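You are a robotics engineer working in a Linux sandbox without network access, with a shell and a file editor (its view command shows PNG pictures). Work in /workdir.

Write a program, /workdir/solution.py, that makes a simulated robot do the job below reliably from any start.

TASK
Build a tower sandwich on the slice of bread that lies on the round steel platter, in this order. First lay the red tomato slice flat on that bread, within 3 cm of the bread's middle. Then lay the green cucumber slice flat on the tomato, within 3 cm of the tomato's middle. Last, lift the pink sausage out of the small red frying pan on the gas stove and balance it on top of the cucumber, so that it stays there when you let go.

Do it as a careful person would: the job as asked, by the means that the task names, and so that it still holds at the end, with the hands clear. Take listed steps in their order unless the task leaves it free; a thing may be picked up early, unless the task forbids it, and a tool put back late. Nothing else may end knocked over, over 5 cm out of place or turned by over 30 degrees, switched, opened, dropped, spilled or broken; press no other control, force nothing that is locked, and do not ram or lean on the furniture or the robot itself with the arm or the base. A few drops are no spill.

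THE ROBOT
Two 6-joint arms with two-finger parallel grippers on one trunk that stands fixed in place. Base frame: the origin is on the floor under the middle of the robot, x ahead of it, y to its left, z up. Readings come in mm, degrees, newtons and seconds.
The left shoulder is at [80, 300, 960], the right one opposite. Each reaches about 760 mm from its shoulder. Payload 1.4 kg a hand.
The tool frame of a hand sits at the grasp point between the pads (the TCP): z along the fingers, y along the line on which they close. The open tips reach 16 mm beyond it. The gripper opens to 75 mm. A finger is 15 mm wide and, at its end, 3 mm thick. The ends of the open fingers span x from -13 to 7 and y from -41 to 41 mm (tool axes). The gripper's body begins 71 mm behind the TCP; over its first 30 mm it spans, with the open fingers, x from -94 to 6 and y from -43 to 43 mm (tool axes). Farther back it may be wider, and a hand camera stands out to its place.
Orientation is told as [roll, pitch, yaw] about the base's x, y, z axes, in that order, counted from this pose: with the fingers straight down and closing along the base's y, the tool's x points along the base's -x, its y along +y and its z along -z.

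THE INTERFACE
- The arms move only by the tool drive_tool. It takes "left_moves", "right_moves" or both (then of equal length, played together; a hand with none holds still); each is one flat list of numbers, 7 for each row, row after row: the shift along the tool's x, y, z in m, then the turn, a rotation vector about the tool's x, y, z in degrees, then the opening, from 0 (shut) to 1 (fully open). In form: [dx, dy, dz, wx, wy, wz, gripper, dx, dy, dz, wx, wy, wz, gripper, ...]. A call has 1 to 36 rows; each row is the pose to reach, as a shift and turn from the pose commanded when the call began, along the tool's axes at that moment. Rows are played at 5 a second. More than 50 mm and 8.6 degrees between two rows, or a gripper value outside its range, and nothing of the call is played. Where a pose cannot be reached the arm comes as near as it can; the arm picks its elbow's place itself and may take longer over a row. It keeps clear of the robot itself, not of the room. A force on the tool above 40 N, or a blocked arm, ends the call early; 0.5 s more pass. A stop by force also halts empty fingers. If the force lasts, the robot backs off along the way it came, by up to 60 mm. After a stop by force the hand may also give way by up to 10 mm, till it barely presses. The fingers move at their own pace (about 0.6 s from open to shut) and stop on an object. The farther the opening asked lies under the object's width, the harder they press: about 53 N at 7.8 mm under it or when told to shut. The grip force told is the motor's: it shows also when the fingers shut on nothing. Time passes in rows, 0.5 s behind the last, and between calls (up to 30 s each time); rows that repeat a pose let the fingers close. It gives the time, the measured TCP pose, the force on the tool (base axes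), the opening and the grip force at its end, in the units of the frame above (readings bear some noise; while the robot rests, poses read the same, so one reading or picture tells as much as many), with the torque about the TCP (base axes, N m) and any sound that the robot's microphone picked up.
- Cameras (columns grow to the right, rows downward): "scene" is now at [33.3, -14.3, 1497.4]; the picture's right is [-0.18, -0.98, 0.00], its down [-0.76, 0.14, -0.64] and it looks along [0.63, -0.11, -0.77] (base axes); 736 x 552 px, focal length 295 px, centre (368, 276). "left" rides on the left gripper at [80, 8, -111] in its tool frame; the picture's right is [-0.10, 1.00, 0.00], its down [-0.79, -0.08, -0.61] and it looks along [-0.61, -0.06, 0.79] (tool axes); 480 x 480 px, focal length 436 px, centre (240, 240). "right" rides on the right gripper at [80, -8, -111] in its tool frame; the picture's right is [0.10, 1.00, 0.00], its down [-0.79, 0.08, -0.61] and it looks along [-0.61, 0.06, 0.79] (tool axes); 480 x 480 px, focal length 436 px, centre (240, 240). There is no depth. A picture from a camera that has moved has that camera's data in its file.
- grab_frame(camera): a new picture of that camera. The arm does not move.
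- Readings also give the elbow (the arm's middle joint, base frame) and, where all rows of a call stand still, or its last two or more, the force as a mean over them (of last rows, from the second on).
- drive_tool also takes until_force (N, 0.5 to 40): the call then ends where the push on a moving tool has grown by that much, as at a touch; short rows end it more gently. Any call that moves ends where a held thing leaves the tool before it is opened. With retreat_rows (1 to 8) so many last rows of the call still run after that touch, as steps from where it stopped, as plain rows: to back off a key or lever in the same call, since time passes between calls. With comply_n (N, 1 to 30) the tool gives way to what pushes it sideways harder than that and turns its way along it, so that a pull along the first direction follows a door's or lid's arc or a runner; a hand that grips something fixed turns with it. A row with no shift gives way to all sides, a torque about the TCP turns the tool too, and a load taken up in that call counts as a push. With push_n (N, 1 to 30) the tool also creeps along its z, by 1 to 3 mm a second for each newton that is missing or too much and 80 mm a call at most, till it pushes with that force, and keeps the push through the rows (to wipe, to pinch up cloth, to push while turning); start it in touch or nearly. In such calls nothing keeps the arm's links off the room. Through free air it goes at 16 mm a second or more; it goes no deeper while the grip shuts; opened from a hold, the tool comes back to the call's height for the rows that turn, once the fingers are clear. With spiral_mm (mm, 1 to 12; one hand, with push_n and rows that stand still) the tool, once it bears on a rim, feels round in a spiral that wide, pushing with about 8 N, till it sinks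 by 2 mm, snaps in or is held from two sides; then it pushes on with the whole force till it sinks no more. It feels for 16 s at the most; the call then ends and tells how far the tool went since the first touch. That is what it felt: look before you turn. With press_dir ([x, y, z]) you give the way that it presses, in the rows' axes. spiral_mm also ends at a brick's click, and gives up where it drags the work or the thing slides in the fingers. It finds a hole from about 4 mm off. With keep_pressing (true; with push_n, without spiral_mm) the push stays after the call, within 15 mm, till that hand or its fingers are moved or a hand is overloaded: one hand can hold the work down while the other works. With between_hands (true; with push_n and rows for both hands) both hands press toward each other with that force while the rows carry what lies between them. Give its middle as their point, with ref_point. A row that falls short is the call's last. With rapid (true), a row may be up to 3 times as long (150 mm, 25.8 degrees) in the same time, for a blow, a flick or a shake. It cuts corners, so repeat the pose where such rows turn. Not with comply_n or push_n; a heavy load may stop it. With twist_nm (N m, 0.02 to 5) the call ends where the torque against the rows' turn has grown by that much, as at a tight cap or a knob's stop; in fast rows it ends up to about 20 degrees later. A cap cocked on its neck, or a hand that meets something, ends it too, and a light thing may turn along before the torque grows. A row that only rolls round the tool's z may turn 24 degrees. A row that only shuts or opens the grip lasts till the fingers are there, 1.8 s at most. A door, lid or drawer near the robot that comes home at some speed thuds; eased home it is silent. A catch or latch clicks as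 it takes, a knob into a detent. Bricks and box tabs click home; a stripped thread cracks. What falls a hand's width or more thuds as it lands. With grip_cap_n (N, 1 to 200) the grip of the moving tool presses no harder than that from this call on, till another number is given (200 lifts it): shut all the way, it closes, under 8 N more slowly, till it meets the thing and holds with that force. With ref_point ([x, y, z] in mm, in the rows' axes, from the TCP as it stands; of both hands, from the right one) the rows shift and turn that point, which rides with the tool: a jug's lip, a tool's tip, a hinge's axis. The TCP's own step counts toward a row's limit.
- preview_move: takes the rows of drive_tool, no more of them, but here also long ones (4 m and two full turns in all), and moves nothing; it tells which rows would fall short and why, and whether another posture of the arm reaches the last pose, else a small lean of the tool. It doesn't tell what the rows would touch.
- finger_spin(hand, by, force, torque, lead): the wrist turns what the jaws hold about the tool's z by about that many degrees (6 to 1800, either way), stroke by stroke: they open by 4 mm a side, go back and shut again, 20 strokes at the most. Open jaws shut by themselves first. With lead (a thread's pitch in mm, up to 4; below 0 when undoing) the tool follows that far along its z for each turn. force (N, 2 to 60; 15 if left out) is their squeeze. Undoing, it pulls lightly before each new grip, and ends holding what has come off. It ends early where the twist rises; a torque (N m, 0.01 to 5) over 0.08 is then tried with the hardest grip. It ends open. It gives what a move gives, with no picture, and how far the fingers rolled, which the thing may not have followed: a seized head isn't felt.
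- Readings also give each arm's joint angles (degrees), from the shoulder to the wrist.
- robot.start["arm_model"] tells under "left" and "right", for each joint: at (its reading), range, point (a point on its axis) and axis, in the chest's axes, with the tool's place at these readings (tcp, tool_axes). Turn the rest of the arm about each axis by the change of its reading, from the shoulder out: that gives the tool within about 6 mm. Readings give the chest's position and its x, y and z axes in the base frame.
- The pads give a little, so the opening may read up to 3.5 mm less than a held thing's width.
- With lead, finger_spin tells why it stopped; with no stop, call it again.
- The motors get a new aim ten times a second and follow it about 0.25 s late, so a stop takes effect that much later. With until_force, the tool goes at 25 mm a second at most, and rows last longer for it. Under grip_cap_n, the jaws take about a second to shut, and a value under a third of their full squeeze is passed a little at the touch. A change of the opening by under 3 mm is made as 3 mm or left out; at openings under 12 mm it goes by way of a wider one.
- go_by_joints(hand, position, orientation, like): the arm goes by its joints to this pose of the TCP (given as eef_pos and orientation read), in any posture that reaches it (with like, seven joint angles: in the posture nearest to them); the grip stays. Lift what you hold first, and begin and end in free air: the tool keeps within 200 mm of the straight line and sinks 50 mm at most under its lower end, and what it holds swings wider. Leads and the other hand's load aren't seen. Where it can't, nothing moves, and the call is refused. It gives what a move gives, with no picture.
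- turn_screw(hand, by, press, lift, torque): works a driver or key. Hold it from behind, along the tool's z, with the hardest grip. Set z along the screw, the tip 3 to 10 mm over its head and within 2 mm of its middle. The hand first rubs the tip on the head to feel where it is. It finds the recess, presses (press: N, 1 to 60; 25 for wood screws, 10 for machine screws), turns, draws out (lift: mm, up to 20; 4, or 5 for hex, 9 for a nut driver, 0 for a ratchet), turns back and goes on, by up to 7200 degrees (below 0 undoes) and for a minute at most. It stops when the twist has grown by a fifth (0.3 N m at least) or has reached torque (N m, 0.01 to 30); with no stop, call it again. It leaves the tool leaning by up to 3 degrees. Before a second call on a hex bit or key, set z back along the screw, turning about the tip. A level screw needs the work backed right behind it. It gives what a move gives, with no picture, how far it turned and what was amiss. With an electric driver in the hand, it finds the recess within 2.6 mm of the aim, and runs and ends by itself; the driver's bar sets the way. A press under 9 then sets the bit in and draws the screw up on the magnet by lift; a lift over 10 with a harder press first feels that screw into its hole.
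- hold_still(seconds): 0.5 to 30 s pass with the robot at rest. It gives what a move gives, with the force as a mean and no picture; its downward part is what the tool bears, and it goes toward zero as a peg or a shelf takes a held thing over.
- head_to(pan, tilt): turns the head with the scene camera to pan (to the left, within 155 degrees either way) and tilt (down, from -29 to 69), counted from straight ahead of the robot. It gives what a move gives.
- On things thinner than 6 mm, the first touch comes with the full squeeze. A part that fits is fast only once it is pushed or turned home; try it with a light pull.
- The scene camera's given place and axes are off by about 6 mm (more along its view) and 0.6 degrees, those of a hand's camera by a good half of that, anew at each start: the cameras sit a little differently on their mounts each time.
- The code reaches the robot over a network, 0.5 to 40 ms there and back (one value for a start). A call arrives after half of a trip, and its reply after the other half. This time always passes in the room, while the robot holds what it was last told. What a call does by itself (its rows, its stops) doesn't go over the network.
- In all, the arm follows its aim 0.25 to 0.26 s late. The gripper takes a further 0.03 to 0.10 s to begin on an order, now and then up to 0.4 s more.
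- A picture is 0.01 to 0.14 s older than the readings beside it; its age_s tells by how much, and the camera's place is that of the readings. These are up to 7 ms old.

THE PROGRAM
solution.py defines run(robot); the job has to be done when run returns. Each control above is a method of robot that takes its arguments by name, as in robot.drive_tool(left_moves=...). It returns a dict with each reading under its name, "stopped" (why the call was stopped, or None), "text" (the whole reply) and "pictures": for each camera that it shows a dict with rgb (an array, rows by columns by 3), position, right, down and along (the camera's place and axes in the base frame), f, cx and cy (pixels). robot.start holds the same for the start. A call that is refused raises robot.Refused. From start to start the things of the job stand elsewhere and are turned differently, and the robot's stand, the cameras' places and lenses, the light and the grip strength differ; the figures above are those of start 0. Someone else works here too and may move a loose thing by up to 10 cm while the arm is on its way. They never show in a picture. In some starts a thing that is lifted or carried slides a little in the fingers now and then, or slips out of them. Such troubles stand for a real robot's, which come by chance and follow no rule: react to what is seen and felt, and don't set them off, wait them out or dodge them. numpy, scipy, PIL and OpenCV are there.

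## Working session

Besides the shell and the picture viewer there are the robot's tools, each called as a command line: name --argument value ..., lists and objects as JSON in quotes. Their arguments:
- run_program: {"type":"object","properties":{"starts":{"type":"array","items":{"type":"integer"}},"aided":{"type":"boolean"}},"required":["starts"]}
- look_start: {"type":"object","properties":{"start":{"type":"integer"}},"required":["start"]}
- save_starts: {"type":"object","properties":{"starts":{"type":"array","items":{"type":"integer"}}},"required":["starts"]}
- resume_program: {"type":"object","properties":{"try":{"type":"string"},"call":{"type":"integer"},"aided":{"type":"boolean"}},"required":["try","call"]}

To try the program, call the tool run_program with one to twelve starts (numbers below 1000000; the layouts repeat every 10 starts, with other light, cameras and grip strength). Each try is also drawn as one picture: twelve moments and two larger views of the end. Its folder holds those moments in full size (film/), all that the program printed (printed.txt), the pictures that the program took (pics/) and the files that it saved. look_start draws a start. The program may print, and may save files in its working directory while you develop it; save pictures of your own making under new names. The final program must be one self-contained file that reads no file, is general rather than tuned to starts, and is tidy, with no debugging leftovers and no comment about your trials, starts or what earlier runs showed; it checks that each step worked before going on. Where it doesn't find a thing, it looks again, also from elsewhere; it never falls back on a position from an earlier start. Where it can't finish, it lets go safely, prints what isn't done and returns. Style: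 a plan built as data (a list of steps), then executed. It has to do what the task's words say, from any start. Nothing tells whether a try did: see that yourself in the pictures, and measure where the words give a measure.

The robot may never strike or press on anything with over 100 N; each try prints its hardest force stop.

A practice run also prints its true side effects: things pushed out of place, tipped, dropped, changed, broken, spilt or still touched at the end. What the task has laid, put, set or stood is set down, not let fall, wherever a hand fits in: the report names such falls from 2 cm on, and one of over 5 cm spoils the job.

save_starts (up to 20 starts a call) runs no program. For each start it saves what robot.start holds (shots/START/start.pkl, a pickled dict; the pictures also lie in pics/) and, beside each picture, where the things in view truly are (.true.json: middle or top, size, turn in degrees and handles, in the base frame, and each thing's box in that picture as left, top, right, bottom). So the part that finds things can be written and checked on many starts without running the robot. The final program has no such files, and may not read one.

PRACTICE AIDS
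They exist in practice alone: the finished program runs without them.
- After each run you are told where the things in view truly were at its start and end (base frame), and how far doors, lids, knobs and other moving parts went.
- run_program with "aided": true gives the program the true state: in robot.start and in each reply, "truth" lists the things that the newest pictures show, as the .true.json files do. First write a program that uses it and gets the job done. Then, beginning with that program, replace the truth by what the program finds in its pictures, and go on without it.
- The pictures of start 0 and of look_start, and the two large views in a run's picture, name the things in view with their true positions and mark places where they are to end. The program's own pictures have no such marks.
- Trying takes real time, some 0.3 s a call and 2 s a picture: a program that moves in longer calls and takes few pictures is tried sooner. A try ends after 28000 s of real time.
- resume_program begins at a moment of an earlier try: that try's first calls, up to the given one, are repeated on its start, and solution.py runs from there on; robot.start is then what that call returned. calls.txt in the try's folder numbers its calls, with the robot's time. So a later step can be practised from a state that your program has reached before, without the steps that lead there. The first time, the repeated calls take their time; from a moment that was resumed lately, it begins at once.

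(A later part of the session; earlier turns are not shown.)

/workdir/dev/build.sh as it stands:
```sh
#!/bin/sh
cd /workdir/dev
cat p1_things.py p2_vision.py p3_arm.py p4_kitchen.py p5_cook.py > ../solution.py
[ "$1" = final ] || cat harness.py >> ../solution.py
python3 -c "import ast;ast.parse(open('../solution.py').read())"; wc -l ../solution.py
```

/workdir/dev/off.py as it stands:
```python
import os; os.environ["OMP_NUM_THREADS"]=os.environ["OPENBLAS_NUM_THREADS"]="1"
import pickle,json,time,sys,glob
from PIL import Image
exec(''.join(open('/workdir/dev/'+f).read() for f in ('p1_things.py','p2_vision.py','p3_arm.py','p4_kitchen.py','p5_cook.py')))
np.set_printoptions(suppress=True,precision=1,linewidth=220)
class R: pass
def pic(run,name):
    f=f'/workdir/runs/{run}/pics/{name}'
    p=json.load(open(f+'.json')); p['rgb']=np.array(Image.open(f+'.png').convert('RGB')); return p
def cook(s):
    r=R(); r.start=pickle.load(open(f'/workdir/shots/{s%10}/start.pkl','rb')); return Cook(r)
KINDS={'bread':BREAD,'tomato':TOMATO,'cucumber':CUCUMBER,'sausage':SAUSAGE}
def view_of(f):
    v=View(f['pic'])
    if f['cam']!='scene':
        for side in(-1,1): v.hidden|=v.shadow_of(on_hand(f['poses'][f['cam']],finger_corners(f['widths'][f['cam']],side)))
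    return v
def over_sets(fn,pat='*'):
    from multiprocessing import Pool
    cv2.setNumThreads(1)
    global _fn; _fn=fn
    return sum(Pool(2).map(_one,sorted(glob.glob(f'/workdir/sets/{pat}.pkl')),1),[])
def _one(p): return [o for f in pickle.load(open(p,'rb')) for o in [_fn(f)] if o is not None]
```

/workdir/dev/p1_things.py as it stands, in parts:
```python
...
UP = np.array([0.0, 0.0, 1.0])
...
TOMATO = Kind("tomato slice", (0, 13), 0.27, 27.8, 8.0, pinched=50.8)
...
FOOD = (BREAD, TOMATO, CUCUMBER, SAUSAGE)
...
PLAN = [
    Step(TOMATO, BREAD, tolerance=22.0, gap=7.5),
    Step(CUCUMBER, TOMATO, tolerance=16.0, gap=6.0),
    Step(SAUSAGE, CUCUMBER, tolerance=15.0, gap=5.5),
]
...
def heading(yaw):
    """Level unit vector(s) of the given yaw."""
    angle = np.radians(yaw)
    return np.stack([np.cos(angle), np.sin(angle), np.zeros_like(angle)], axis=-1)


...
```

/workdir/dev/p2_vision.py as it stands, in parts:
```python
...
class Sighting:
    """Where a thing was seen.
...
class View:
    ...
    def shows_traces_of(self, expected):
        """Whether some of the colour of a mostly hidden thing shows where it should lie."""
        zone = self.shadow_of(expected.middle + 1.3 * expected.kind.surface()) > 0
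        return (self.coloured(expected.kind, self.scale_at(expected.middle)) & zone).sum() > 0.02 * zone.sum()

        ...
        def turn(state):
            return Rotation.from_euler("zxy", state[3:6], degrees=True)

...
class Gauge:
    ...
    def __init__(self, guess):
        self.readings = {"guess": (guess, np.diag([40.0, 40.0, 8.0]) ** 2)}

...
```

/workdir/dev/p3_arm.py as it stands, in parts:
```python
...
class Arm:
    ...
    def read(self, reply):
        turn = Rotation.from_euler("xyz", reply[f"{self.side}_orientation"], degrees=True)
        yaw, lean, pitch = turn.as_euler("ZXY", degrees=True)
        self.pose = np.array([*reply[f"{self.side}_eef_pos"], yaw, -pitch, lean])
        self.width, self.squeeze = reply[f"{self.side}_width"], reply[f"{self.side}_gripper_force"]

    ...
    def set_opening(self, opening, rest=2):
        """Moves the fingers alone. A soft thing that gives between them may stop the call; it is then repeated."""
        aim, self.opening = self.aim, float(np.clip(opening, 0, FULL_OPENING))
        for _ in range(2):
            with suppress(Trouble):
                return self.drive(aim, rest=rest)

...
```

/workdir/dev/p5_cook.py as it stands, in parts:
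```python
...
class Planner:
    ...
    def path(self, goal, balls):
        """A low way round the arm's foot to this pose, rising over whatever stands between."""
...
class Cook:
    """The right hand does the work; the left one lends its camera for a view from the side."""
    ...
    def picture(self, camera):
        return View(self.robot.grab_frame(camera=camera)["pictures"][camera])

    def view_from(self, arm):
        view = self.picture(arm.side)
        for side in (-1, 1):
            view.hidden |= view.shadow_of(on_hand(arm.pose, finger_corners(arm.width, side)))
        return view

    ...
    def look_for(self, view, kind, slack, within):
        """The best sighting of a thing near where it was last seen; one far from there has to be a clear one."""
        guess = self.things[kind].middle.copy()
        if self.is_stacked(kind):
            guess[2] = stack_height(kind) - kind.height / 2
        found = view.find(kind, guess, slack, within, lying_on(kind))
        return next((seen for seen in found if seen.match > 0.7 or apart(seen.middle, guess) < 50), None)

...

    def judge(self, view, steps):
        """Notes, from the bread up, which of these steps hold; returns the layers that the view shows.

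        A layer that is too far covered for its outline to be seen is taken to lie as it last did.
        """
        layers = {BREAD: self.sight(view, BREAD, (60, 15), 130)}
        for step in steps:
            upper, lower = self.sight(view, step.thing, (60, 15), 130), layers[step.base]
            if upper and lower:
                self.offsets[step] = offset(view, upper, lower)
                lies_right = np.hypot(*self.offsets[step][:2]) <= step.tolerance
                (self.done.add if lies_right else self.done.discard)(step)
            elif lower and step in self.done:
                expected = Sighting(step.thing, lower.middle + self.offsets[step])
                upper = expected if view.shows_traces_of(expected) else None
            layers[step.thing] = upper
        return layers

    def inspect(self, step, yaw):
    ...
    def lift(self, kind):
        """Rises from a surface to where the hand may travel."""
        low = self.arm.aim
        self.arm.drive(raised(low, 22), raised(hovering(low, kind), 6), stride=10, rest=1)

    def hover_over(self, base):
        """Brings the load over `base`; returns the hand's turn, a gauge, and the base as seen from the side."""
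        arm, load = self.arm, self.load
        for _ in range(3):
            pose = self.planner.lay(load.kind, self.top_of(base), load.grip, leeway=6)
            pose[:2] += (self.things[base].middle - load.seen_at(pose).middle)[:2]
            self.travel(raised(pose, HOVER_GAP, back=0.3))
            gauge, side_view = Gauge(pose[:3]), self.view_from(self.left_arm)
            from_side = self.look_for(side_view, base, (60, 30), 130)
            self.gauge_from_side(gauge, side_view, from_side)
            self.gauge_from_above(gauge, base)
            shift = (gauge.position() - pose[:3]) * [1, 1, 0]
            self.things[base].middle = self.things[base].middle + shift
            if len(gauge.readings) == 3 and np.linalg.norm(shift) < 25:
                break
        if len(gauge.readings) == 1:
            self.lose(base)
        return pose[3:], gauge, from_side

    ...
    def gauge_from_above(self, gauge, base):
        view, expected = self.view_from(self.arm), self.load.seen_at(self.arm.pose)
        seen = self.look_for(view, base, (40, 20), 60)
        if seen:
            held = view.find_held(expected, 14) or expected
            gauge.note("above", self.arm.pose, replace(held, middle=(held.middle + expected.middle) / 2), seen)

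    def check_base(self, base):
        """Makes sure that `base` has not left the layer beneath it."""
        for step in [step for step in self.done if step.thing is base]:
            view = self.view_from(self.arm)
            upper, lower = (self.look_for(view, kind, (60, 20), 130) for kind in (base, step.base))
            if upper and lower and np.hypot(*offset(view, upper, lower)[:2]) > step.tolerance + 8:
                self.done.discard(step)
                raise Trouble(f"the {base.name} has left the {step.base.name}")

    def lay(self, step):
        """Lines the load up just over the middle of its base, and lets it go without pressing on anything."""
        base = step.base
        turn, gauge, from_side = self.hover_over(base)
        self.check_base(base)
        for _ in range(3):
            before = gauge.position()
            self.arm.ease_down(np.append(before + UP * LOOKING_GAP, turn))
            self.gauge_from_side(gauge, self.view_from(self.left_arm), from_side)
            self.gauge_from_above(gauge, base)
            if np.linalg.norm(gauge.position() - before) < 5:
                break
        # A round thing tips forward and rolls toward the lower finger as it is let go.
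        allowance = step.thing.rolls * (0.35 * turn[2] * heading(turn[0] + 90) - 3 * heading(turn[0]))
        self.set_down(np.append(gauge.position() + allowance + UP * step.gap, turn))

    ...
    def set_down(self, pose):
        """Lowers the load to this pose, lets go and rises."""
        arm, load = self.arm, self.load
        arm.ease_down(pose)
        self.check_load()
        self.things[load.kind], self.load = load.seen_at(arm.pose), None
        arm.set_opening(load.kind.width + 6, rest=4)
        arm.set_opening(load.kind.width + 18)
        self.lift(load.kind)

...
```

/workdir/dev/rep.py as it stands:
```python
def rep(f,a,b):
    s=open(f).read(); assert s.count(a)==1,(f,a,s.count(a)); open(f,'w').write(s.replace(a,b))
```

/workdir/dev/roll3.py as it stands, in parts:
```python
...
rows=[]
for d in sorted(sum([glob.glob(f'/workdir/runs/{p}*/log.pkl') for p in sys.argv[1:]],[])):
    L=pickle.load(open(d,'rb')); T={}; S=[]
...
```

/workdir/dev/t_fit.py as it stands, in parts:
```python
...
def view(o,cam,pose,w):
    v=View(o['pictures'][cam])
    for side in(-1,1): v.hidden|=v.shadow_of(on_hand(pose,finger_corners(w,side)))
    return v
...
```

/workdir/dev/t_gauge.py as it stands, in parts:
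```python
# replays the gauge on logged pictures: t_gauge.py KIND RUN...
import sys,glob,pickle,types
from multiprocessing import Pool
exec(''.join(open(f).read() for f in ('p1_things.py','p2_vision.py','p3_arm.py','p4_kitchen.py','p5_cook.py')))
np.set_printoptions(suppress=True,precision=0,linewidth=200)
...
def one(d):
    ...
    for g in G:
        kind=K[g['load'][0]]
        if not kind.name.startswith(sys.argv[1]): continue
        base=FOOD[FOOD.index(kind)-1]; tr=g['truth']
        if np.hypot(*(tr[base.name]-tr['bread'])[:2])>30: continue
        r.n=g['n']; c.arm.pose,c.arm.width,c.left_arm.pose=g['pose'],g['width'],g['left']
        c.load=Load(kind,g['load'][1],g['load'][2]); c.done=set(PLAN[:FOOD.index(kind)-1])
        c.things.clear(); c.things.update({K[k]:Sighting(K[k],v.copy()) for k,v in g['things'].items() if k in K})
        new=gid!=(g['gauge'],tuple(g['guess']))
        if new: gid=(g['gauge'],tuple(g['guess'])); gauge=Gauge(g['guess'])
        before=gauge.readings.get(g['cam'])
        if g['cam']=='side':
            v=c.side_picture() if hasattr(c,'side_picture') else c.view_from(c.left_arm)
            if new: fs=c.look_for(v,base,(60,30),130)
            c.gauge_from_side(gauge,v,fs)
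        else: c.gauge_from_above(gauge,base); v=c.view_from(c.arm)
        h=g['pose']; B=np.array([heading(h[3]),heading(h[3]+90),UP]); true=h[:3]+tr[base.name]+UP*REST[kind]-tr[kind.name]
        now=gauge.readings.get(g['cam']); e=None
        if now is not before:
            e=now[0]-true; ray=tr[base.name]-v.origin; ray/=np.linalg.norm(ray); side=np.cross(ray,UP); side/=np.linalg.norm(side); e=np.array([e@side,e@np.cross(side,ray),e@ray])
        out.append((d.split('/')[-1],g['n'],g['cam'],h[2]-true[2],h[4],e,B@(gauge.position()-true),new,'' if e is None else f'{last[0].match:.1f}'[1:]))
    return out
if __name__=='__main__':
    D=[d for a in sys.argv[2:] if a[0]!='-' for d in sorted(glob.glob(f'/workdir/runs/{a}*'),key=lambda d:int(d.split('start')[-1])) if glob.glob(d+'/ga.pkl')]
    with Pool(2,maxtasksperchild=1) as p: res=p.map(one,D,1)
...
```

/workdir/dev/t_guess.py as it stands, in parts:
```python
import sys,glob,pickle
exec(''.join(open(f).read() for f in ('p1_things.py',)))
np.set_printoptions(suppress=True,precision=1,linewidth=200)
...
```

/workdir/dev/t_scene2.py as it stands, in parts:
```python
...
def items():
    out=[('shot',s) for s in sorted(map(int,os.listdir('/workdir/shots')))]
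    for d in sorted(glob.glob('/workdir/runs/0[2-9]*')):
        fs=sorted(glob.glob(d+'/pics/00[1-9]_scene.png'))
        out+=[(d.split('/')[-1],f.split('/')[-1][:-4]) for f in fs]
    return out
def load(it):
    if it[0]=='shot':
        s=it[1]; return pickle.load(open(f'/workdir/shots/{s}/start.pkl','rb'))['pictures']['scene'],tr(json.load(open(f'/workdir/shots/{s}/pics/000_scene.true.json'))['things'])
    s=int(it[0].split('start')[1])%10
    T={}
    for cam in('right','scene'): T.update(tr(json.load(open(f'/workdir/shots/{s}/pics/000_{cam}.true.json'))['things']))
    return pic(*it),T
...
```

```bash
cd /workdir/dev; cat > /tmp/e.py <<'E'
import sys; sys.path.insert(0,'/workdir/dev')
from rep import rep
f='p5_cook.py'
rep(f,'''            elif lower and step in self.done:
                expected = Sighting(step.thing, lower.middle + self.offsets[step])
                upper = expected if view.shows_traces_of(expected) else None
            layers[step.thing] = upper
        return layers
''','''            layers[step.thing] = upper or self.infer(view, step, lower)
        return layers
''')
rep(f,'''    def judge(self, view, steps):
        """Notes, from the bread up, which of these steps hold; returns the layers that the view shows.

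        A layer that is too far covered for its outline to be seen is taken to lie as it last did.
        """
''','''    def infer(self, view, step, lower):
        """A layer whose outline is hard to make out: it lies on `lower` as it last did, if its colour shows there."""
        if lower and step in self.done:
            expected = replace(lower, kind=step.thing, middle=lower.middle + self.offsets[step])
            if view.shows_traces_of(expected):
                return expected
        return None

    def find_layer(self, view, kind):
        """A layer of the sandwich, by its own outline or else by that of the layer beneath."""
        seen = self.look_for(view, kind, (60, 25), 130)
        for step in PLAN:
            if step.thing is kind and not seen:
                seen = self.infer(view, step, self.look_for(view, step.base, (60, 25), 130))
        return seen

    def judge(self, view, steps):
        """Notes, from the bread up, which of these steps hold; returns the layers that the view shows."""
''')
rep(f,"from_side = self.look_for(side_view, base, (60, 30), 130)","from_side = self.find_layer(side_view, base)")
rep(f,"seen = self.look_for(view, base, (40, 20), 60)","seen = self.find_layer(view, base)")
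rep(f,'''        # A round thing tips forward and rolls toward the lower finger as it is let go.
        allowance = step.thing.rolls * (0.35 * turn[2] * heading(turn[0] + 90) - 3 * heading(turn[0]))
''','''        # A round thing tips forward and rolls a little to the right as it is let go.
        allowance = step.thing.rolls * (3.2 * heading(turn[0] + 90) - 2 * heading(turn[0]))
''')
rep(f,'''        arm.set_opening(load.kind.width + 18)
        self.lift(load.kind)''','''        arm.set_opening(load.kind.width + 18, rest=20 if load.kind.rolls else 2)
        self.lift(load.kind)''')
rep('p2_vision.py','np.diag([40.0, 40.0, 8.0])','np.diag([20.0, 20.0, 10.0])')
rep('t_gauge.py',"if new: fs=c.look_for(v,base,(60,30),130)","if new: fs=c.find_layer(v,base)")
rep('t_gauge.py',"        new=gid!=","        c.offsets={s:tr[s.thing.name]-tr[s.base.name]-UP*(5.5 if s.thing is TOMATO else 0) for s in c.done}\n        new=gid!=")
E
python3 /tmp/e.py; python3 t_gauge.py sau 02 03 | grep -E 't(5[5-9]|6)|mean' | cut -c1-300; python3 t_gauge.py cuc 02 03 -q; python3 t_gauge.py tom 02 03 -q
```

```text
020_start0 t55 | s[3,2,-9].8 a[--]=(-3,2,-1) | s[3,-1,-9].7 a[-5,-9,46].6=(-2,2,-4) s[4,-1,-6].7 a[-4,-7,24].6=(-2,3,-3)
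021_start0 t57 | s[-2,-1,-3].5 a[-2,-2,14].7=(3,1,-1) s[-2,-0,-1].5 a[-1,-4,16].7=(2,0,-2)
020_start1 t55 | s[-3,2,7].6 a[-1,-1,8].8=(3,0,-0) s[-2,1,5].5 a[-2,-4,4].8=(2,1,-1)
021_start4 t61 | s[1,0,20].4 a[0,-5,7].7=(-1,-2,-3) | s[2,-2,19].5 a[-1,-2,9].7=(-2,0,-3) s[2,-1,18].5 a[-0,-2,10].7=(-2,-0,-2)
021_start5 t61 | s[-6,-0,46].4 a[-5,-2,22].7=(7,2,-4) s[-6,1,45].4 a[-5,-1,25].7=(7,1,-3) s[-0,-1,43].4 a[-6,-3,20].7=(2,2,-5) s[1,1,44].4 a[-4,-1,25].8=(0,0,-2) | s[-12,1,32].3 a[-3,-15,10].6=(2,-3,-8) s[--] a[1,-16,5].6=(2,-5,-10)
020_start6 t49 | s[1,2,17].6 a[-4,4,12].8=(2,3,3) s[-1,2,18].6 a[-3,4,11].8=(2,2,2)
024_start111 t57 | s[-2,2,13].5 a[-2,-0,6].7=(2,1,0) s[-1,2,12].5 a[-2,-2,7].7=(1,1,-0)
022_start111 t55 | s[-4,1,7].6 a[-2,-0,8].7=(4,1,-0) | s[-3,2,13].6 a[-2,2,9].7=(4,2,2) s[-2,0,11].6 a[-12,0,98].7=(5,9,2)
026_start114 t60 | s[4,1,18].5 a[-1,-3,2].7=(-3,-0,-1) s[3,-1,18].5 a[-2,-1,5].7=(-2,1,-1)
022_start114 t60 | s[3,0,15].4 a[-0,-5,4].8=(-4,-2,-3) | s[3,-1,16].5 a[-1,-1,7].7=(-3,0,-1) s[2,0,18].5 a[-17,8,101].8=(-0,6,1) | s[2,1,16].6 a[-3,7,17].7=(2,2,3) s[0,-1,17].6 a[0,5,30].6=(1,-1,-0) s[1,-1,14].6 a[-1,7,19].6=(2,1,2) | s[5,0,3].5 a[-2,7,3].6=(-0,4,5) | s[4,-0,9].6 a[-1,-0,16].6=(-2,-
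023_start114 t58 | s[3,1,25].5 a[-0,-0,18].7=(-1,-1,-1) s[3,-0,26].5 a[-1,-1,21].8=(-1,-1,-2)
026_start115 t61 | s[-1,1,36].4 a[-1,-5,-3].6=(1,0,-3) s[-3,0,37].4 a[-1,-4,0].6=(3,-0,-4)
023_start115 t60 | s[3,2,33].5 a[-21,11,64].6=(1,8,3) | s[1,2,36].5 a[-14,14,51].5=(1,8,5) | s[0,2,31].5 a[4,-2,-5].3=(-2,-6,-2) s[-3,2,33].5 a[-8,3,23].6=(5,6,2) | s[1,1,17].5 a[-4,7,2].7=(4,3,4) | s[-4,2,15].5 a[-0,8,29].7=(5,-2,2) s[-1,1,15].5 a[-1,7,4].7=(4,1,3)
022_start115 t59 | s[2,2,32].4 a[3,-1,-8].4=(-2,-2,-0) s[2,2,31].4 a[1,1,-6].5=(-2,-1,1)
026_start120 t58 | s[-2,-1,4].5 a[-2,-2,7].7=(2,1,-1) s[-2,-1,4].5 a[-3,-3,11].7=(2,2,-1)
033_start205 t61 | s[3,2,41].4 a[-30,13,127].7=(-1,9,0) | s[1,4,35].5 a[4,-2,-6].7=(-7,-6,-1) | s[-1,3,36].5 a[6,-3,-2].7=(-8,-7,-2) s[0,3,38].5 a[2,-2,-9].7=(-7,-4,-2) | s[-5,2,27].3 a[0,10,1].7=(8,0,4) s[3,2,27].4 a[0,10,-0].7=(3,1,6) s[-1,2,27].4 a[-0,10,1].7=(5,1,5)
032_start205 t60 | s[3,0,46].5 a[-13,6,63].7=(0,6,-0) s[4,1,46].5 a[0,-2,-2].7=(-3,-1,-2) s[3,1,45].5 a[1,-1,1].7=(-2,-1,-1)
side 107 mean [ 0.6  1.3 19.9] sd [ 2.7  1.4 13.3] max [11.8  4.8 46.4]
above 107 mean [-2.   1.9 14.1] sd [ 4.6  4.9 20.2] max [ 29.5  15.9 127.2]
all 79 mean [0.5 0.6 0.2] sd [2.8 2.9 2.9] max [ 7.7  9.4 10.1]
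side 91 mean [0.9 0.3 7. ] sd [ 1.7  1.3 10.5] max [ 5.9  3.4 26.8]
above 99 mean [-0.8  0.5 -0.3] sd [1.5 1.8 4.5] max [ 4.2  5.1 14. ]
all 42 mean [-0.2  0.5 -0.2] sd [1.1 1.3 1.4] max [2.4 3.3 6.5]
side 91 mean [ 0.3 -3.1 11.5] sd [2.1 1.8 9.2] max [ 5.5  6.1 27.2]
above 88 mean [-1.1  1.8  5.2] sd [1.8 1.6 3.6] max [ 4.5  6.4 16.2]
all 41 mean [ 1.8  1.2 -3. ] sd [1.4 2.1 1.6] max [4.6 8.1 9.2]
```

```bash
cd /workdir/dev; cp p5_cook.py /tmp/p5_a.py; cat > /tmp/e.py <<'E'
import sys; sys.path.insert(0,'/workdir/dev')
from rep import rep
f='p5_cook.py'
rep(f,'''        seen = self.look_for(view, kind, (60, 25), 130)
        for step in PLAN:
            if step.thing is kind and not seen:
                seen = self.infer(view, step, self.look_for(view, step.base, (60, 25), 130))
        return seen
''','''        found = [self.look_for(view, kind, (60, 25), 130)]
        found += [self.infer(view, step, self.look_for(view, step.base, (60, 25), 130))
                  for step in PLAN if step.thing is kind]
        if 'FL' in globals(): FL.append(found)
        return max(filter(None, found), key=lambda seen: seen.merit, default=None)
''')
E
python3 /tmp/e.py; cat > t_layer.py <<'E'
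# per picture: own outline vs layer beneath
import sys,glob,pickle
from multiprocessing import Pool
exec(''.join(open(f).read() for f in ('p1_things.py','p2_vision.py','p3_arm.py','p4_kitchen.py','p5_cook.py')))
np.set_printoptions(suppress=True,precision=0,linewidth=200)
K={k.name:k for k in FOOD}; FL=[]
def one(d):
    L=pickle.load(open(d+'/log.pkl','rb')); G=pickle.load(open(d+'/ga.pkl','rb')); out=[]
    pics={r['n']:r for r in L[1:] if r['call']=='grab_frame'}
    class R:
        start=L[0]
        def grab_frame(s,camera): return pics[max(n for n in pics if n<=s.n and camera in pics[n]['pictures'])]
    r=R(); c=Cook(r)
    for g in G:
        kind=K[g['load'][0]]
        if not kind.name.startswith(sys.argv[1]): continue
        base=FOOD[FOOD.index(kind)-1]; tr=g['truth']
        if np.hypot(*(tr[base.name]-tr['bread'])[:2])>30: continue
        r.n=g['n']; c.arm.pose,c.arm.width,c.left_arm.pose=g['pose'],g['width'],g['left']
        c.done=set(PLAN[:FOOD.index(kind)-1])
        c.things.clear(); c.things.update({K[k]:Sighting(K[k],v.copy()) for k,v in g['things'].items() if k in K})
        c.offsets={s:tr[s.thing.name]-tr[s.base.name]-UP*(5.5 if s.thing is TOMATO else 0) for s in c.done}
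        v=c.view_from(c.left_arm if g['cam']=='side' else c.arm); c.find_layer(v,base); a,b=FL[-1]
        ray=tr[base.name]-v.origin; ray/=np.linalg.norm(ray); side=np.cross(ray,UP); side/=np.linalg.norm(side); B=np.array([side,np.cross(side,ray),ray])
        out.append((d.split('/')[-1],g['n'],g['cam'],g['pose'][4],np.degrees(np.arcsin(-ray[2])),a and (a.match,a.merit,a.middle[2]),b and (b.match,b.merit,b.middle[2]),B@(a.middle-b.middle) if a and b else None))
    return out
D=[d for a in sys.argv[2:] for d in sorted(glob.glob(f'/workdir/runs/{a}*'),key=lambda d:int(d.split('start')[-1])) if glob.glob(d+'/ga.pkl')]
with Pool(2) as p: res=sum(p.map(one,D,1),[])
pickle.dump(res,open('/tmp/layer.pkl','wb'))
f=lambda a:'--' if a is None else '%.2f %.2f z%.0f'%a
for x in sorted(res,key=lambda x:x[4]):
    if x[2]=='above' and x[4]<24: print(x[0].replace('_start',':'),x[1],'t%.0f el%.0f'%x[3:5],'|',f(x[5]),'|',f(x[6]),x[7])
E
python3 t_layer.py sau 02 03 | cut -c1-200
```

```text
033:205 146 t62 el4 | -- | 0.97 0.75 z850 None
023:115 145 t61 el6 | -- | 0.98 0.77 z858 None
026:120 141 t59 el6 | 1.00 0.63 z834 | 0.97 0.88 z834 [-0.  0. -1.]
021:0 159 t59 el7 | 1.00 0.62 z832 | 0.94 0.85 z833 [ 1. -0.  1.]
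024:111 143 t58 el7 | 1.00 0.70 z838 | 0.97 0.86 z837 [-0.  0. -4.]
021:4 156 t63 el8 | 1.00 0.68 z854 | 1.00 0.87 z854 [0. 0. 0.]
022:111 135 t56 el8 | 0.90 0.62 z826 | 0.97 0.79 z836 [-12.   2.  85.]
022:114 143 t60 el8 | 0.97 0.72 z850 | 1.00 0.66 z853 [-16.  10.  91.]
021:4 147 t61 el9 | 1.00 0.65 z855 | 1.00 0.87 z854 [ 1.  0. -2.]
026:114 145 t61 el9 | 1.00 0.72 z854 | 1.00 0.83 z853 [ 0.  0. -0.]
020:0 164 t56 el10 | -- | 0.81 0.57 z834 None
022:110 142 t55 el10 | 0.96 0.57 z833 | 0.92 0.86 z833 [ 0.  0. -1.]
020:1 134 t56 el10 | 0.90 0.82 z832 | 0.97 0.92 z832 [-0. -1. -4.]
023:115 132 t60 el10 | 0.97 0.68 z863 | 0.64 0.51 z861 [-10.  10.  43.]
033:205 132 t61 el10 | -- | 0.89 0.67 z851 None
022:114 135 t59 el11 | -- | 1.00 0.70 z854 None
033:205 135 t61 el11 | -- | 0.85 0.72 z847 None
023:115 135 t61 el12 | -- | 0.77 0.56 z860 None
021:4 144 t61 el12 | 0.81 0.63 z853 | 0.97 0.89 z853 [ 1. -1. -4.]
033:205 129 t61 el12 | 0.88 0.44 z844 | 0.97 0.88 z859 [-30.  13. 132.]
023:115 129 t60 el12 | 0.73 0.45 z856 | 0.97 0.87 z861 [-20.  10.  68.]
026:115 137 t61 el12 | 0.81 0.52 z860 | 0.94 0.84 z861 [ 0. -1. -1.]
021:5 167 t61 el12 | 0.94 0.68 z855 | 1.00 0.92 z857 [-3.  2. 20.]
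026:114 137 t60 el12 | 0.85 0.48 z853 | 0.97 0.86 z853 [ 0. -1. -3.]
026:115 141 t61 el13 | 0.92 0.54 z861 | 0.94 0.84 z861 [ 0. -0.  1.]
032:205 207 t60 el13 | 0.78 0.32 z851 | 1.00 0.93 z858 [-13.   6.  59.]
021:5 182 t61 el13 | 0.94 0.66 z856 | 1.00 0.95 z859 [-3.  2. 23.]
022:114 132 t60 el13 | 0.77 0.55 z852 | 1.00 0.94 z853 [ 1. -2. -4.]
020:0 154 t55 el13 | 0.80 0.49 z827 | 0.90 0.80 z837 [-3. -3. 31.]
032:205 218 t60 el13 | 0.96 0.79 z858 | 0.97 0.90 z857 [ 1.  0. -0.]
022:115 172 t59 el14 | 0.81 0.56 z861 | 1.00 0.90 z862 [-0. -1.  3.]
023:114 250 t56 el14 | 0.93 0.56 z852 | 1.00 0.95 z851 [ 0. -0. -3.]
021:5 170 t61 el14 | 0.98 0.85 z855 | 1.00 0.96 z858 [-3.  3. 23.]
026:120 130 t58 el15 | 0.94 0.89 z835 | 0.96 0.90 z834 [-0.  0. -3.]
032:205 215 t61 el15 | 0.85 0.80 z857 | 0.97 0.92 z856 [ 1.  0. -3.]
022:115 180 t61 el15 | 0.90 0.84 z861 | 0.97 0.86 z861 [-1.  0.  4.]
021:0 149 t57 el15 | 1.00 0.95 z833 | 0.93 0.88 z834 [ 0. -0.  1.]
021:5 179 t63 el15 | 0.94 0.88 z854 | 1.00 0.96 z856 [-4.  3. 19.]
024:111 132 t57 el16 | 0.90 0.86 z838 | 0.97 0.94 z836 [-0.  0. -4.]
023:114 246 t58 el17 | 0.90 0.86 z852 | 0.94 0.90 z849 [ 0.  1. -6.]
020:1 124 t55 el17 | 0.94 0.87 z832 | 0.93 0.87 z831 [-1.  0. -0.]
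020:0 151 t55 el17 | -- | -- None
022:110 131 t54 el17 | 0.98 0.91 z834 | 0.92 0.87 z834 [ 0.  1. -0.]
033:207 138 t53 el17 | 0.98 0.88 z846 | 0.81 0.74 z844 [-2.  1. -4.]
022:111 121 t55 el18 | 0.90 0.84 z837 | 0.97 0.93 z838 [-0. -0.  1.]
022:111 124 t55 el18 | 1.00 0.94 z838 | 0.97 0.93 z838 [0. 1. 3.]
020:6 171 t50 el19 | 1.00 0.94 z846 | 0.97 0.91 z848 [0. 1. 9.]
022:116 140 t49 el19 | 0.85 0.78 z845 | 0.97 0.91 z848 [-1.  1.  9.]
033:207 130 t51 el20 | 1.00 0.90 z847 | 0.94 0.88 z846 [-2.  1.  0.]
033:206 139 t47 el23 | 0.94 0.85 z847 | 0.94 0.86 z844 [-0.  1. -5.]
022:116 131 t48 el23 | 1.00 0.92 z847 | 0.94 0.88 z849 [-1.  1.  7.]
020:6 163 t49 el23 | 1.00 0.94 z846 | 0.94 0.89 z849 [ 0.  1. 11.]
026:127 141 t49 el24 | 0.94 0.89 z851 | 0.97 0.89 z851 [-2.  1.  0.]
```

```bash
cd /workdir/dev; cat > /tmp/q.py <<'E'
import pickle,numpy as np
res=pickle.load(open('/tmp/layer.pkl','rb'))
for cam in('side','above'):
    R=[x for x in res if x[2]==cam]
    print(cam,len(R),'own none',sum(x[5] is None for x in R),'beneath none',sum(x[6] is None for x in R),'own merit q',np.quantile([x[5][1] for x in R if x[5]],[0,.1,.25,.5,.75]).round(2))
    for lo,hi in((0,.6),(.6,.75),(.75,2)):
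        d=np.array([x[7] for x in R if x[7] is not None and lo<x[5][1]<=hi])
        if len(d): print('  ',lo,hi,len(d),d.mean(0).round(1),d.std(0).round(1),np.abs(d).max(0).round(0))
E
python3 /tmp/q.py; python3 t_layer.py cuc 02 03 >/dev/null; python3 /tmp/q.py
```

```text
side 108 own none 5 beneath none 28 own merit q [0.43 0.57 0.65 0.77 0.86]
   0 0.6 13 [-0.4  0.7  9.6] [0.7 1.3 8. ] [ 3.  3. 20.]
   0.6 0.75 26 [-0.3  0.9  9.3] [0.7 0.9 8.3] [ 1.  3. 23.]
   0.75 2 38 [-0.5  0.7 11.7] [0.5 1.1 6.6] [ 2.  3. 30.]
above 108 own none 8 beneath none 2 own merit q [0.32 0.56 0.65 0.79 0.89]
   0 0.6 16 [-3.9  1.2 19.8] [ 8.7  4.5 36.5] [ 30.  13. 132.]
   0.6 0.75 24 [-1.8  1.3 16.5] [ 4.4  2.8 24.2] [16. 10. 91.]
   0.75 2 59 [-0.5  0.5  3.5] [1.1 1.  5.7] [ 4.  5. 23.]
side 99 own none 2 beneath none 1 own merit q [0.44 0.58 0.68 0.83 0.93]
   0 0.6 14 [-0.   2.4  3.2] [ 1.8  3.3 20.1] [ 6.  9. 73.]
   0.6 0.75 23 [ 0.6  3.9 -0.8] [ 1.3  2.5 10.9] [ 6. 12. 38.]
   0.75 2 59 [ 0.2  3.5 -3.3] [1.8 1.5 7. ] [ 9. 11. 34.]
above 99 own none 0 beneath none 2 own merit q [0.59 0.73 0.82 0.92 0.94]
   0 0.6 1 [ 2.8 -1.5 -3.8] [0. 0. 0.] [3. 2. 4.]
   0.6 0.75 11 [ 0.8 -2.  -3.5] [1.1 1.  3.7] [3. 3. 8.]
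   0.75 2 85 [ 0.3 -1.  -4.1] [1.  0.8 4.4] [ 3.  3. 12.]
```

```bash
cd /workdir/dev; cp /tmp/p5_a.py p5_cook.py; cat > /tmp/e.py <<'E'
import sys; sys.path.insert(0,'/workdir/dev')
from rep import rep
f='p5_cook.py'
rep(f,'''    def find_layer(self, view, kind):
        """A layer of the sandwich, by its own outline or else by that of the layer beneath."""
        seen = self.look_for(view, kind, (60, 25), 130)
        for step in PLAN:
            if step.thing is kind and not seen:
                seen = self.infer(view, step, self.look_for(view, step.base, (60, 25), 130))
        return seen
''','''    def find_layer(self, view, kind, merit=0.75):
        """A layer of the sandwich by its own outline or, if that has less merit, by that of the layer beneath."""
        seen = self.look_for(view, kind, (60, 25), 130)
        for step in PLAN:
            if step.thing is kind and not (seen and seen.merit > merit):
                seen = self.infer(view, step, self.look_for(view, step.base, (60, 25), 130)) or seen
        return seen
''')
rep(f,"from_side = self.find_layer(side_view, base)","from_side = self.find_layer(side_view, base, merit=0)")
rep(f,"upper, lower = (self.look_for(view, kind, (60, 20), 130) for kind in (base, step.base))","upper, lower = self.find_layer(view, base), self.look_for(view, step.base, (60, 25), 130)")
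rep('t_gauge.py',"fs=c.find_layer(v,base)","fs=c.find_layer(v,base,0)")
E
python3 /tmp/e.py; python3 t_gauge.py sau 02 03 | grep -E 't(5[5-9]|6)|mean' | cut -c1-200; python3 t_gauge.py cuc 02 03 -q
```

```text
020_start0 t55 | s[3,2,-9].8 a[--]=(-3,2,-1) | s[3,-1,-9].7 a[-2,-6,15].6=(-2,2,-4) s[4,-1,-6].7 a[-4,-7,24].6=(-2,3,-3)
021_start0 t57 | s[-2,-1,-3].5 a[-2,-2,14].7=(3,1,-1) s[-2,-0,-1].5 a[-2,-4,15].7=(2,1,-1)
020_start1 t55 | s[-3,2,7].6 a[-1,-1,8].8=(3,0,-0) s[-2,1,5].5 a[-2,-4,4].8=(2,1,-1)
021_start4 t61 | s[1,0,20].4 a[-1,-4,11].7=(-1,-1,-3) | s[2,-2,19].5 a[-2,-2,11].7=(-1,1,-2) s[2,-1,18].5 a[-1,-2,10].7=(-1,-0,-2)
021_start5 t61 | s[-6,-0,46].4 a[-2,-4,2].7=(5,1,-4) s[-6,1,45].4 a[-5,-1,25].7=(7,1,-3) s[-0,-1,43].4 a[-6,-3,20].7=(2,2,-5) s[1,1,44].4 a[-1,-3,2].8=(-1,-0,-2) | s[-12,1,32].3 a[-3,-15,10].6=(2,-3,-
020_start6 t49 | s[1,2,17].6 a[-4,4,12].8=(2,3,3) s[-1,2,18].6 a[-3,4,11].8=(2,2,2)
024_start111 t57 | s[-2,2,13].5 a[-2,-0,6].7=(2,1,0) s[-1,2,12].5 a[-2,-3,11].7=(2,1,-0)
022_start111 t55 | s[-4,1,7].6 a[-2,-0,8].7=(4,1,-0) | s[-3,2,13].6 a[-2,2,9].7=(4,2,2) s[-2,0,11].6 a[-1,-2,12].7=(3,1,-1)
026_start114 t60 | s[4,1,18].5 a[-1,-1,6].7=(-3,-0,-1) s[3,-1,18].5 a[-2,-2,5].7=(-1,1,-1)
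022_start114 t60 | s[3,0,15].4 a[-1,-3,8].8=(-3,-0,-2) | s[3,-1,16].5 a[-1,-1,7].7=(-3,0,-1) s[2,0,18].5 a[-1,-2,10].8=(-2,-0,-1) | s[2,1,16].6 a[-3,7,17].7=(2,2,3) s[0,-1,17].6 a[-1,3,17].6=(2,0,0) s
023_start114 t58 | s[3,1,25].5 a[-0,-0,18].7=(-1,-1,-1) s[3,-0,26].5 a[-1,-1,24].8=(-1,-0,-1)
026_start115 t61 | s[-1,1,36].4 a[-1,-4,-1].6=(1,0,-3) s[-3,0,37].4 a[-1,-4,-0].6=(3,-0,-3)
023_start115 t60 | s[3,2,33].5 a[-0,1,-4].6=(-2,0,1) | s[1,2,36].5 a[-3,4,8].5=(0,2,2) | s[0,2,31].5 a[4,-2,-5].3=(-2,-6,-2) s[-3,2,33].5 a[-8,3,23].6=(5,6,2) | s[1,1,17].5 a[-4,7,2].7=(4,3,4) | s[-4,
022_start115 t59 | s[2,2,32].4 a[3,-0,-11].4=(-3,-2,0) s[2,2,31].4 a[1,1,-6].5=(-2,-1,1)
026_start120 t58 | s[-2,-1,4].5 a[-2,-2,7].7=(2,1,-1) s[-2,-1,4].5 a[-2,-3,12].7=(2,2,-1)
033_start205 t61 | s[3,2,41].4 a[0,-1,-5].7=(-3,-1,-0) | s[1,4,35].5 a[4,-2,-6].7=(-7,-6,-1) | s[-1,3,36].5 a[6,-3,-2].7=(-8,-7,-2) s[0,3,38].5 a[2,-2,-9].7=(-7,-4,-2) | s[-5,2,27].3 a[0,10,1].7=(8,0,
032_start205 t60 | s[3,0,46].5 a[-1,-0,3].7=(-2,-0,-1) s[4,1,46].5 a[0,-2,-2].7=(-3,-1,-2) s[3,1,45].5 a[1,-1,1].7=(-2,-1,-1)
side 107 mean [ 0.6  1.3 19.9] sd [ 2.7  1.4 13.3] max [11.8  4.8 46.4]
above 107 mean [-1.   1.4  7.4] sd [2.1 4.3 7.5] max [ 7.5 14.8 34.4]
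all 79 mean [0.4 0.2 0.2] sd [2.7 2.1 2.8] max [7.7 7.4 8.9]
side 91 mean [0.9 0.3 7. ] sd [ 1.7  1.3 10.5] max [ 5.9  3.4 26.8]
above 99 mean [-0.9  0.7  0.1] sd [1.5 1.8 4.7] max [ 4.6  5.1 14. ]
all 42 mean [ 0.2  0.8 -0.2] sd [1.3 1.4 1.7] max [4.4 3.9 6.5]
```

```bash
cd /workdir/dev; ./build.sh; cat t_move.py
```

```text
1331 ../solution.py
exec(open('off.py').read())
from multiprocessing import Pool
TOM=[(410,-439),(452,-552),(363,-488),(360,-377),(491,-456),(412,-505),(381,-441),(473,-439),(224,-364),(343,-414)]
OFF=[(0,0),(0,0),(-100,0),(-100,0),(0,50),(0,0),(-50,50),(-50,50),(-150,50),(-100,0)]
def world(s):
    c=cook(s); o=np.array([*OFF[s%10],0.]); K=c.kitchen
    K.platter=o+[468,-25,837]; K.stove=o+[728,-328,930]; K.pan=K.stove.copy(); K.handle_yaw=173; K.pan_doubt=DISTANT_VIEW_DOUBT
    for k,p,y in((BREAD,o+[468,-27,829],0),(TOMATO,np.array([*TOM[s%10],804.]),0),(CUCUMBER,o+[420,-220,817],0),(SAUSAGE,o+[738,-348,903],-41),(JUG,o+[452,-680,862],0)): c.things[k]=Sighting(k,p,y)
    return c
def trial(c,st):
    P=c.planner; a=c.arm; o={}
    def go(g):
        p=P.path(g,c.outline()); a.pose=a.aim=g; return max(q[2] for q in p)
    for e in PLAN[:PLAN.index(st)]: c.things[e.thing]=Sighting(e.thing,c.top_of(e.base)+UP*e.thing.height/2)
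    try:
        l=c.left_arm; l.pose=l.aim=l.drawn_in(68.); g=c.left_planner.side_view(c.top_of(BREAD)); c.left_planner.path(g,hand_shape(75)); c.kitchen.lookout=g
        a.pose=a.aim=a.drawn_in(-88.); a.width=opening_for(st.thing); goal=c.top_of(st.base); seen=c.things[st.thing]
        v=P.viewpoint(seen,a.azimuth(seen.middle),c.outline()); go(v)
        if st.thing is SAUSAGE: c.kitchen.pan_doubt=0
        g=P.grip(seen,goal); o['grip']=g[3:].round(); o['room']=c.kitchen.clearance(g[None],hand_shape(a.width),FOOD,floor=0).round()[0]
        if g[4]>STEEPEST_HOVER_VIEW: go(P.viewpoint(seen,g[3],c.outline()))
        go(hovering(g,st.thing))
        c.load=Load(st.thing,g,(seen.middle-g[:3])@tool_axes(g)); del c.things[st.thing]; a.width=st.thing.pinched
        l=P.lay(st.thing,goal,g,6); o['z']=round(go(hovering(l,st.thing))); o['lay']=l[3:].round()
        c.load=None; c.things[st.thing]=Sighting(st.thing,goal+UP*st.thing.height/2,l[3]); a.width=75
        go(P.viewpoint(c.things[BREAD],l[3],c.outline())); go(a.drawn_in(np.clip(a.azimuth(a.pose),-40,30)))
        return 'ok',o
    except Trouble as e: return str(e),o
def job(j):
    s,name,d,yaw=j; c=world(s); k=KINDS.get(name); d=np.array([*d,0.])
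    if name=='bread':
        c.things[BREAD].middle+=d; c.kitchen.platter+=d; st=PLAN[yaw]
    elif name=='pan':
        c.things[SAUSAGE].middle+=d; c.kitchen.pan+=d; st=PLAN[2]
    else:
        st=[p for p in PLAN if p.thing is k][0]
        if k is SAUSAGE and yaw is not None: c.things[k].middle=np.append(c.kitchen.pan[:2],903)+d; c.things[k].yaw=yaw
        else: c.things[k].middle+=d
    return j,*trial(c,st)
if __name__=='__main__':
    mode=sys.argv[1]; ring=lambda r,n:[tuple((r*heading(a))[:2].round()) for a in np.arange(0,360,360/n)]
    if mode=='base': jobs=[(s,k,(0,0),None) for s in range(10) for k in('tomato','cucumber','sausage') if k=='tomato' or s in(0,2,4,7,8)]
    if mode=='sau': jobs=[(s,'sausage',d,y) for s in(0,4,7,8) for d in [(0,0)]+ring(45,6) for y in(-41,0,45,90)]
    if mode=='slices': jobs=[(s,k,d,None) for s in(0,1,3,4,7,8) for d in ring(90,8) for k in('tomato','cucumber')]
    if mode=='bread': jobs=[(s,'bread',d,i) for s in(0,4,8) for d in ring(70,6) for i in(0,2)]
    if mode=='pan': jobs=[(s,'pan',d,None) for s in(0,4,8) for d in ring(60,6)]
    res=Pool(2).map(job,jobs,1); import collections
    for j,r,o in res:
        if r!='ok' or mode=='base': print(j[0],j[1][:3],[int(x) for x in j[2]],j[3],r[:45],*[f'{k}={v}' for k,v in o.items()])
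    print(collections.Counter(r for _,r,_ in res))
```

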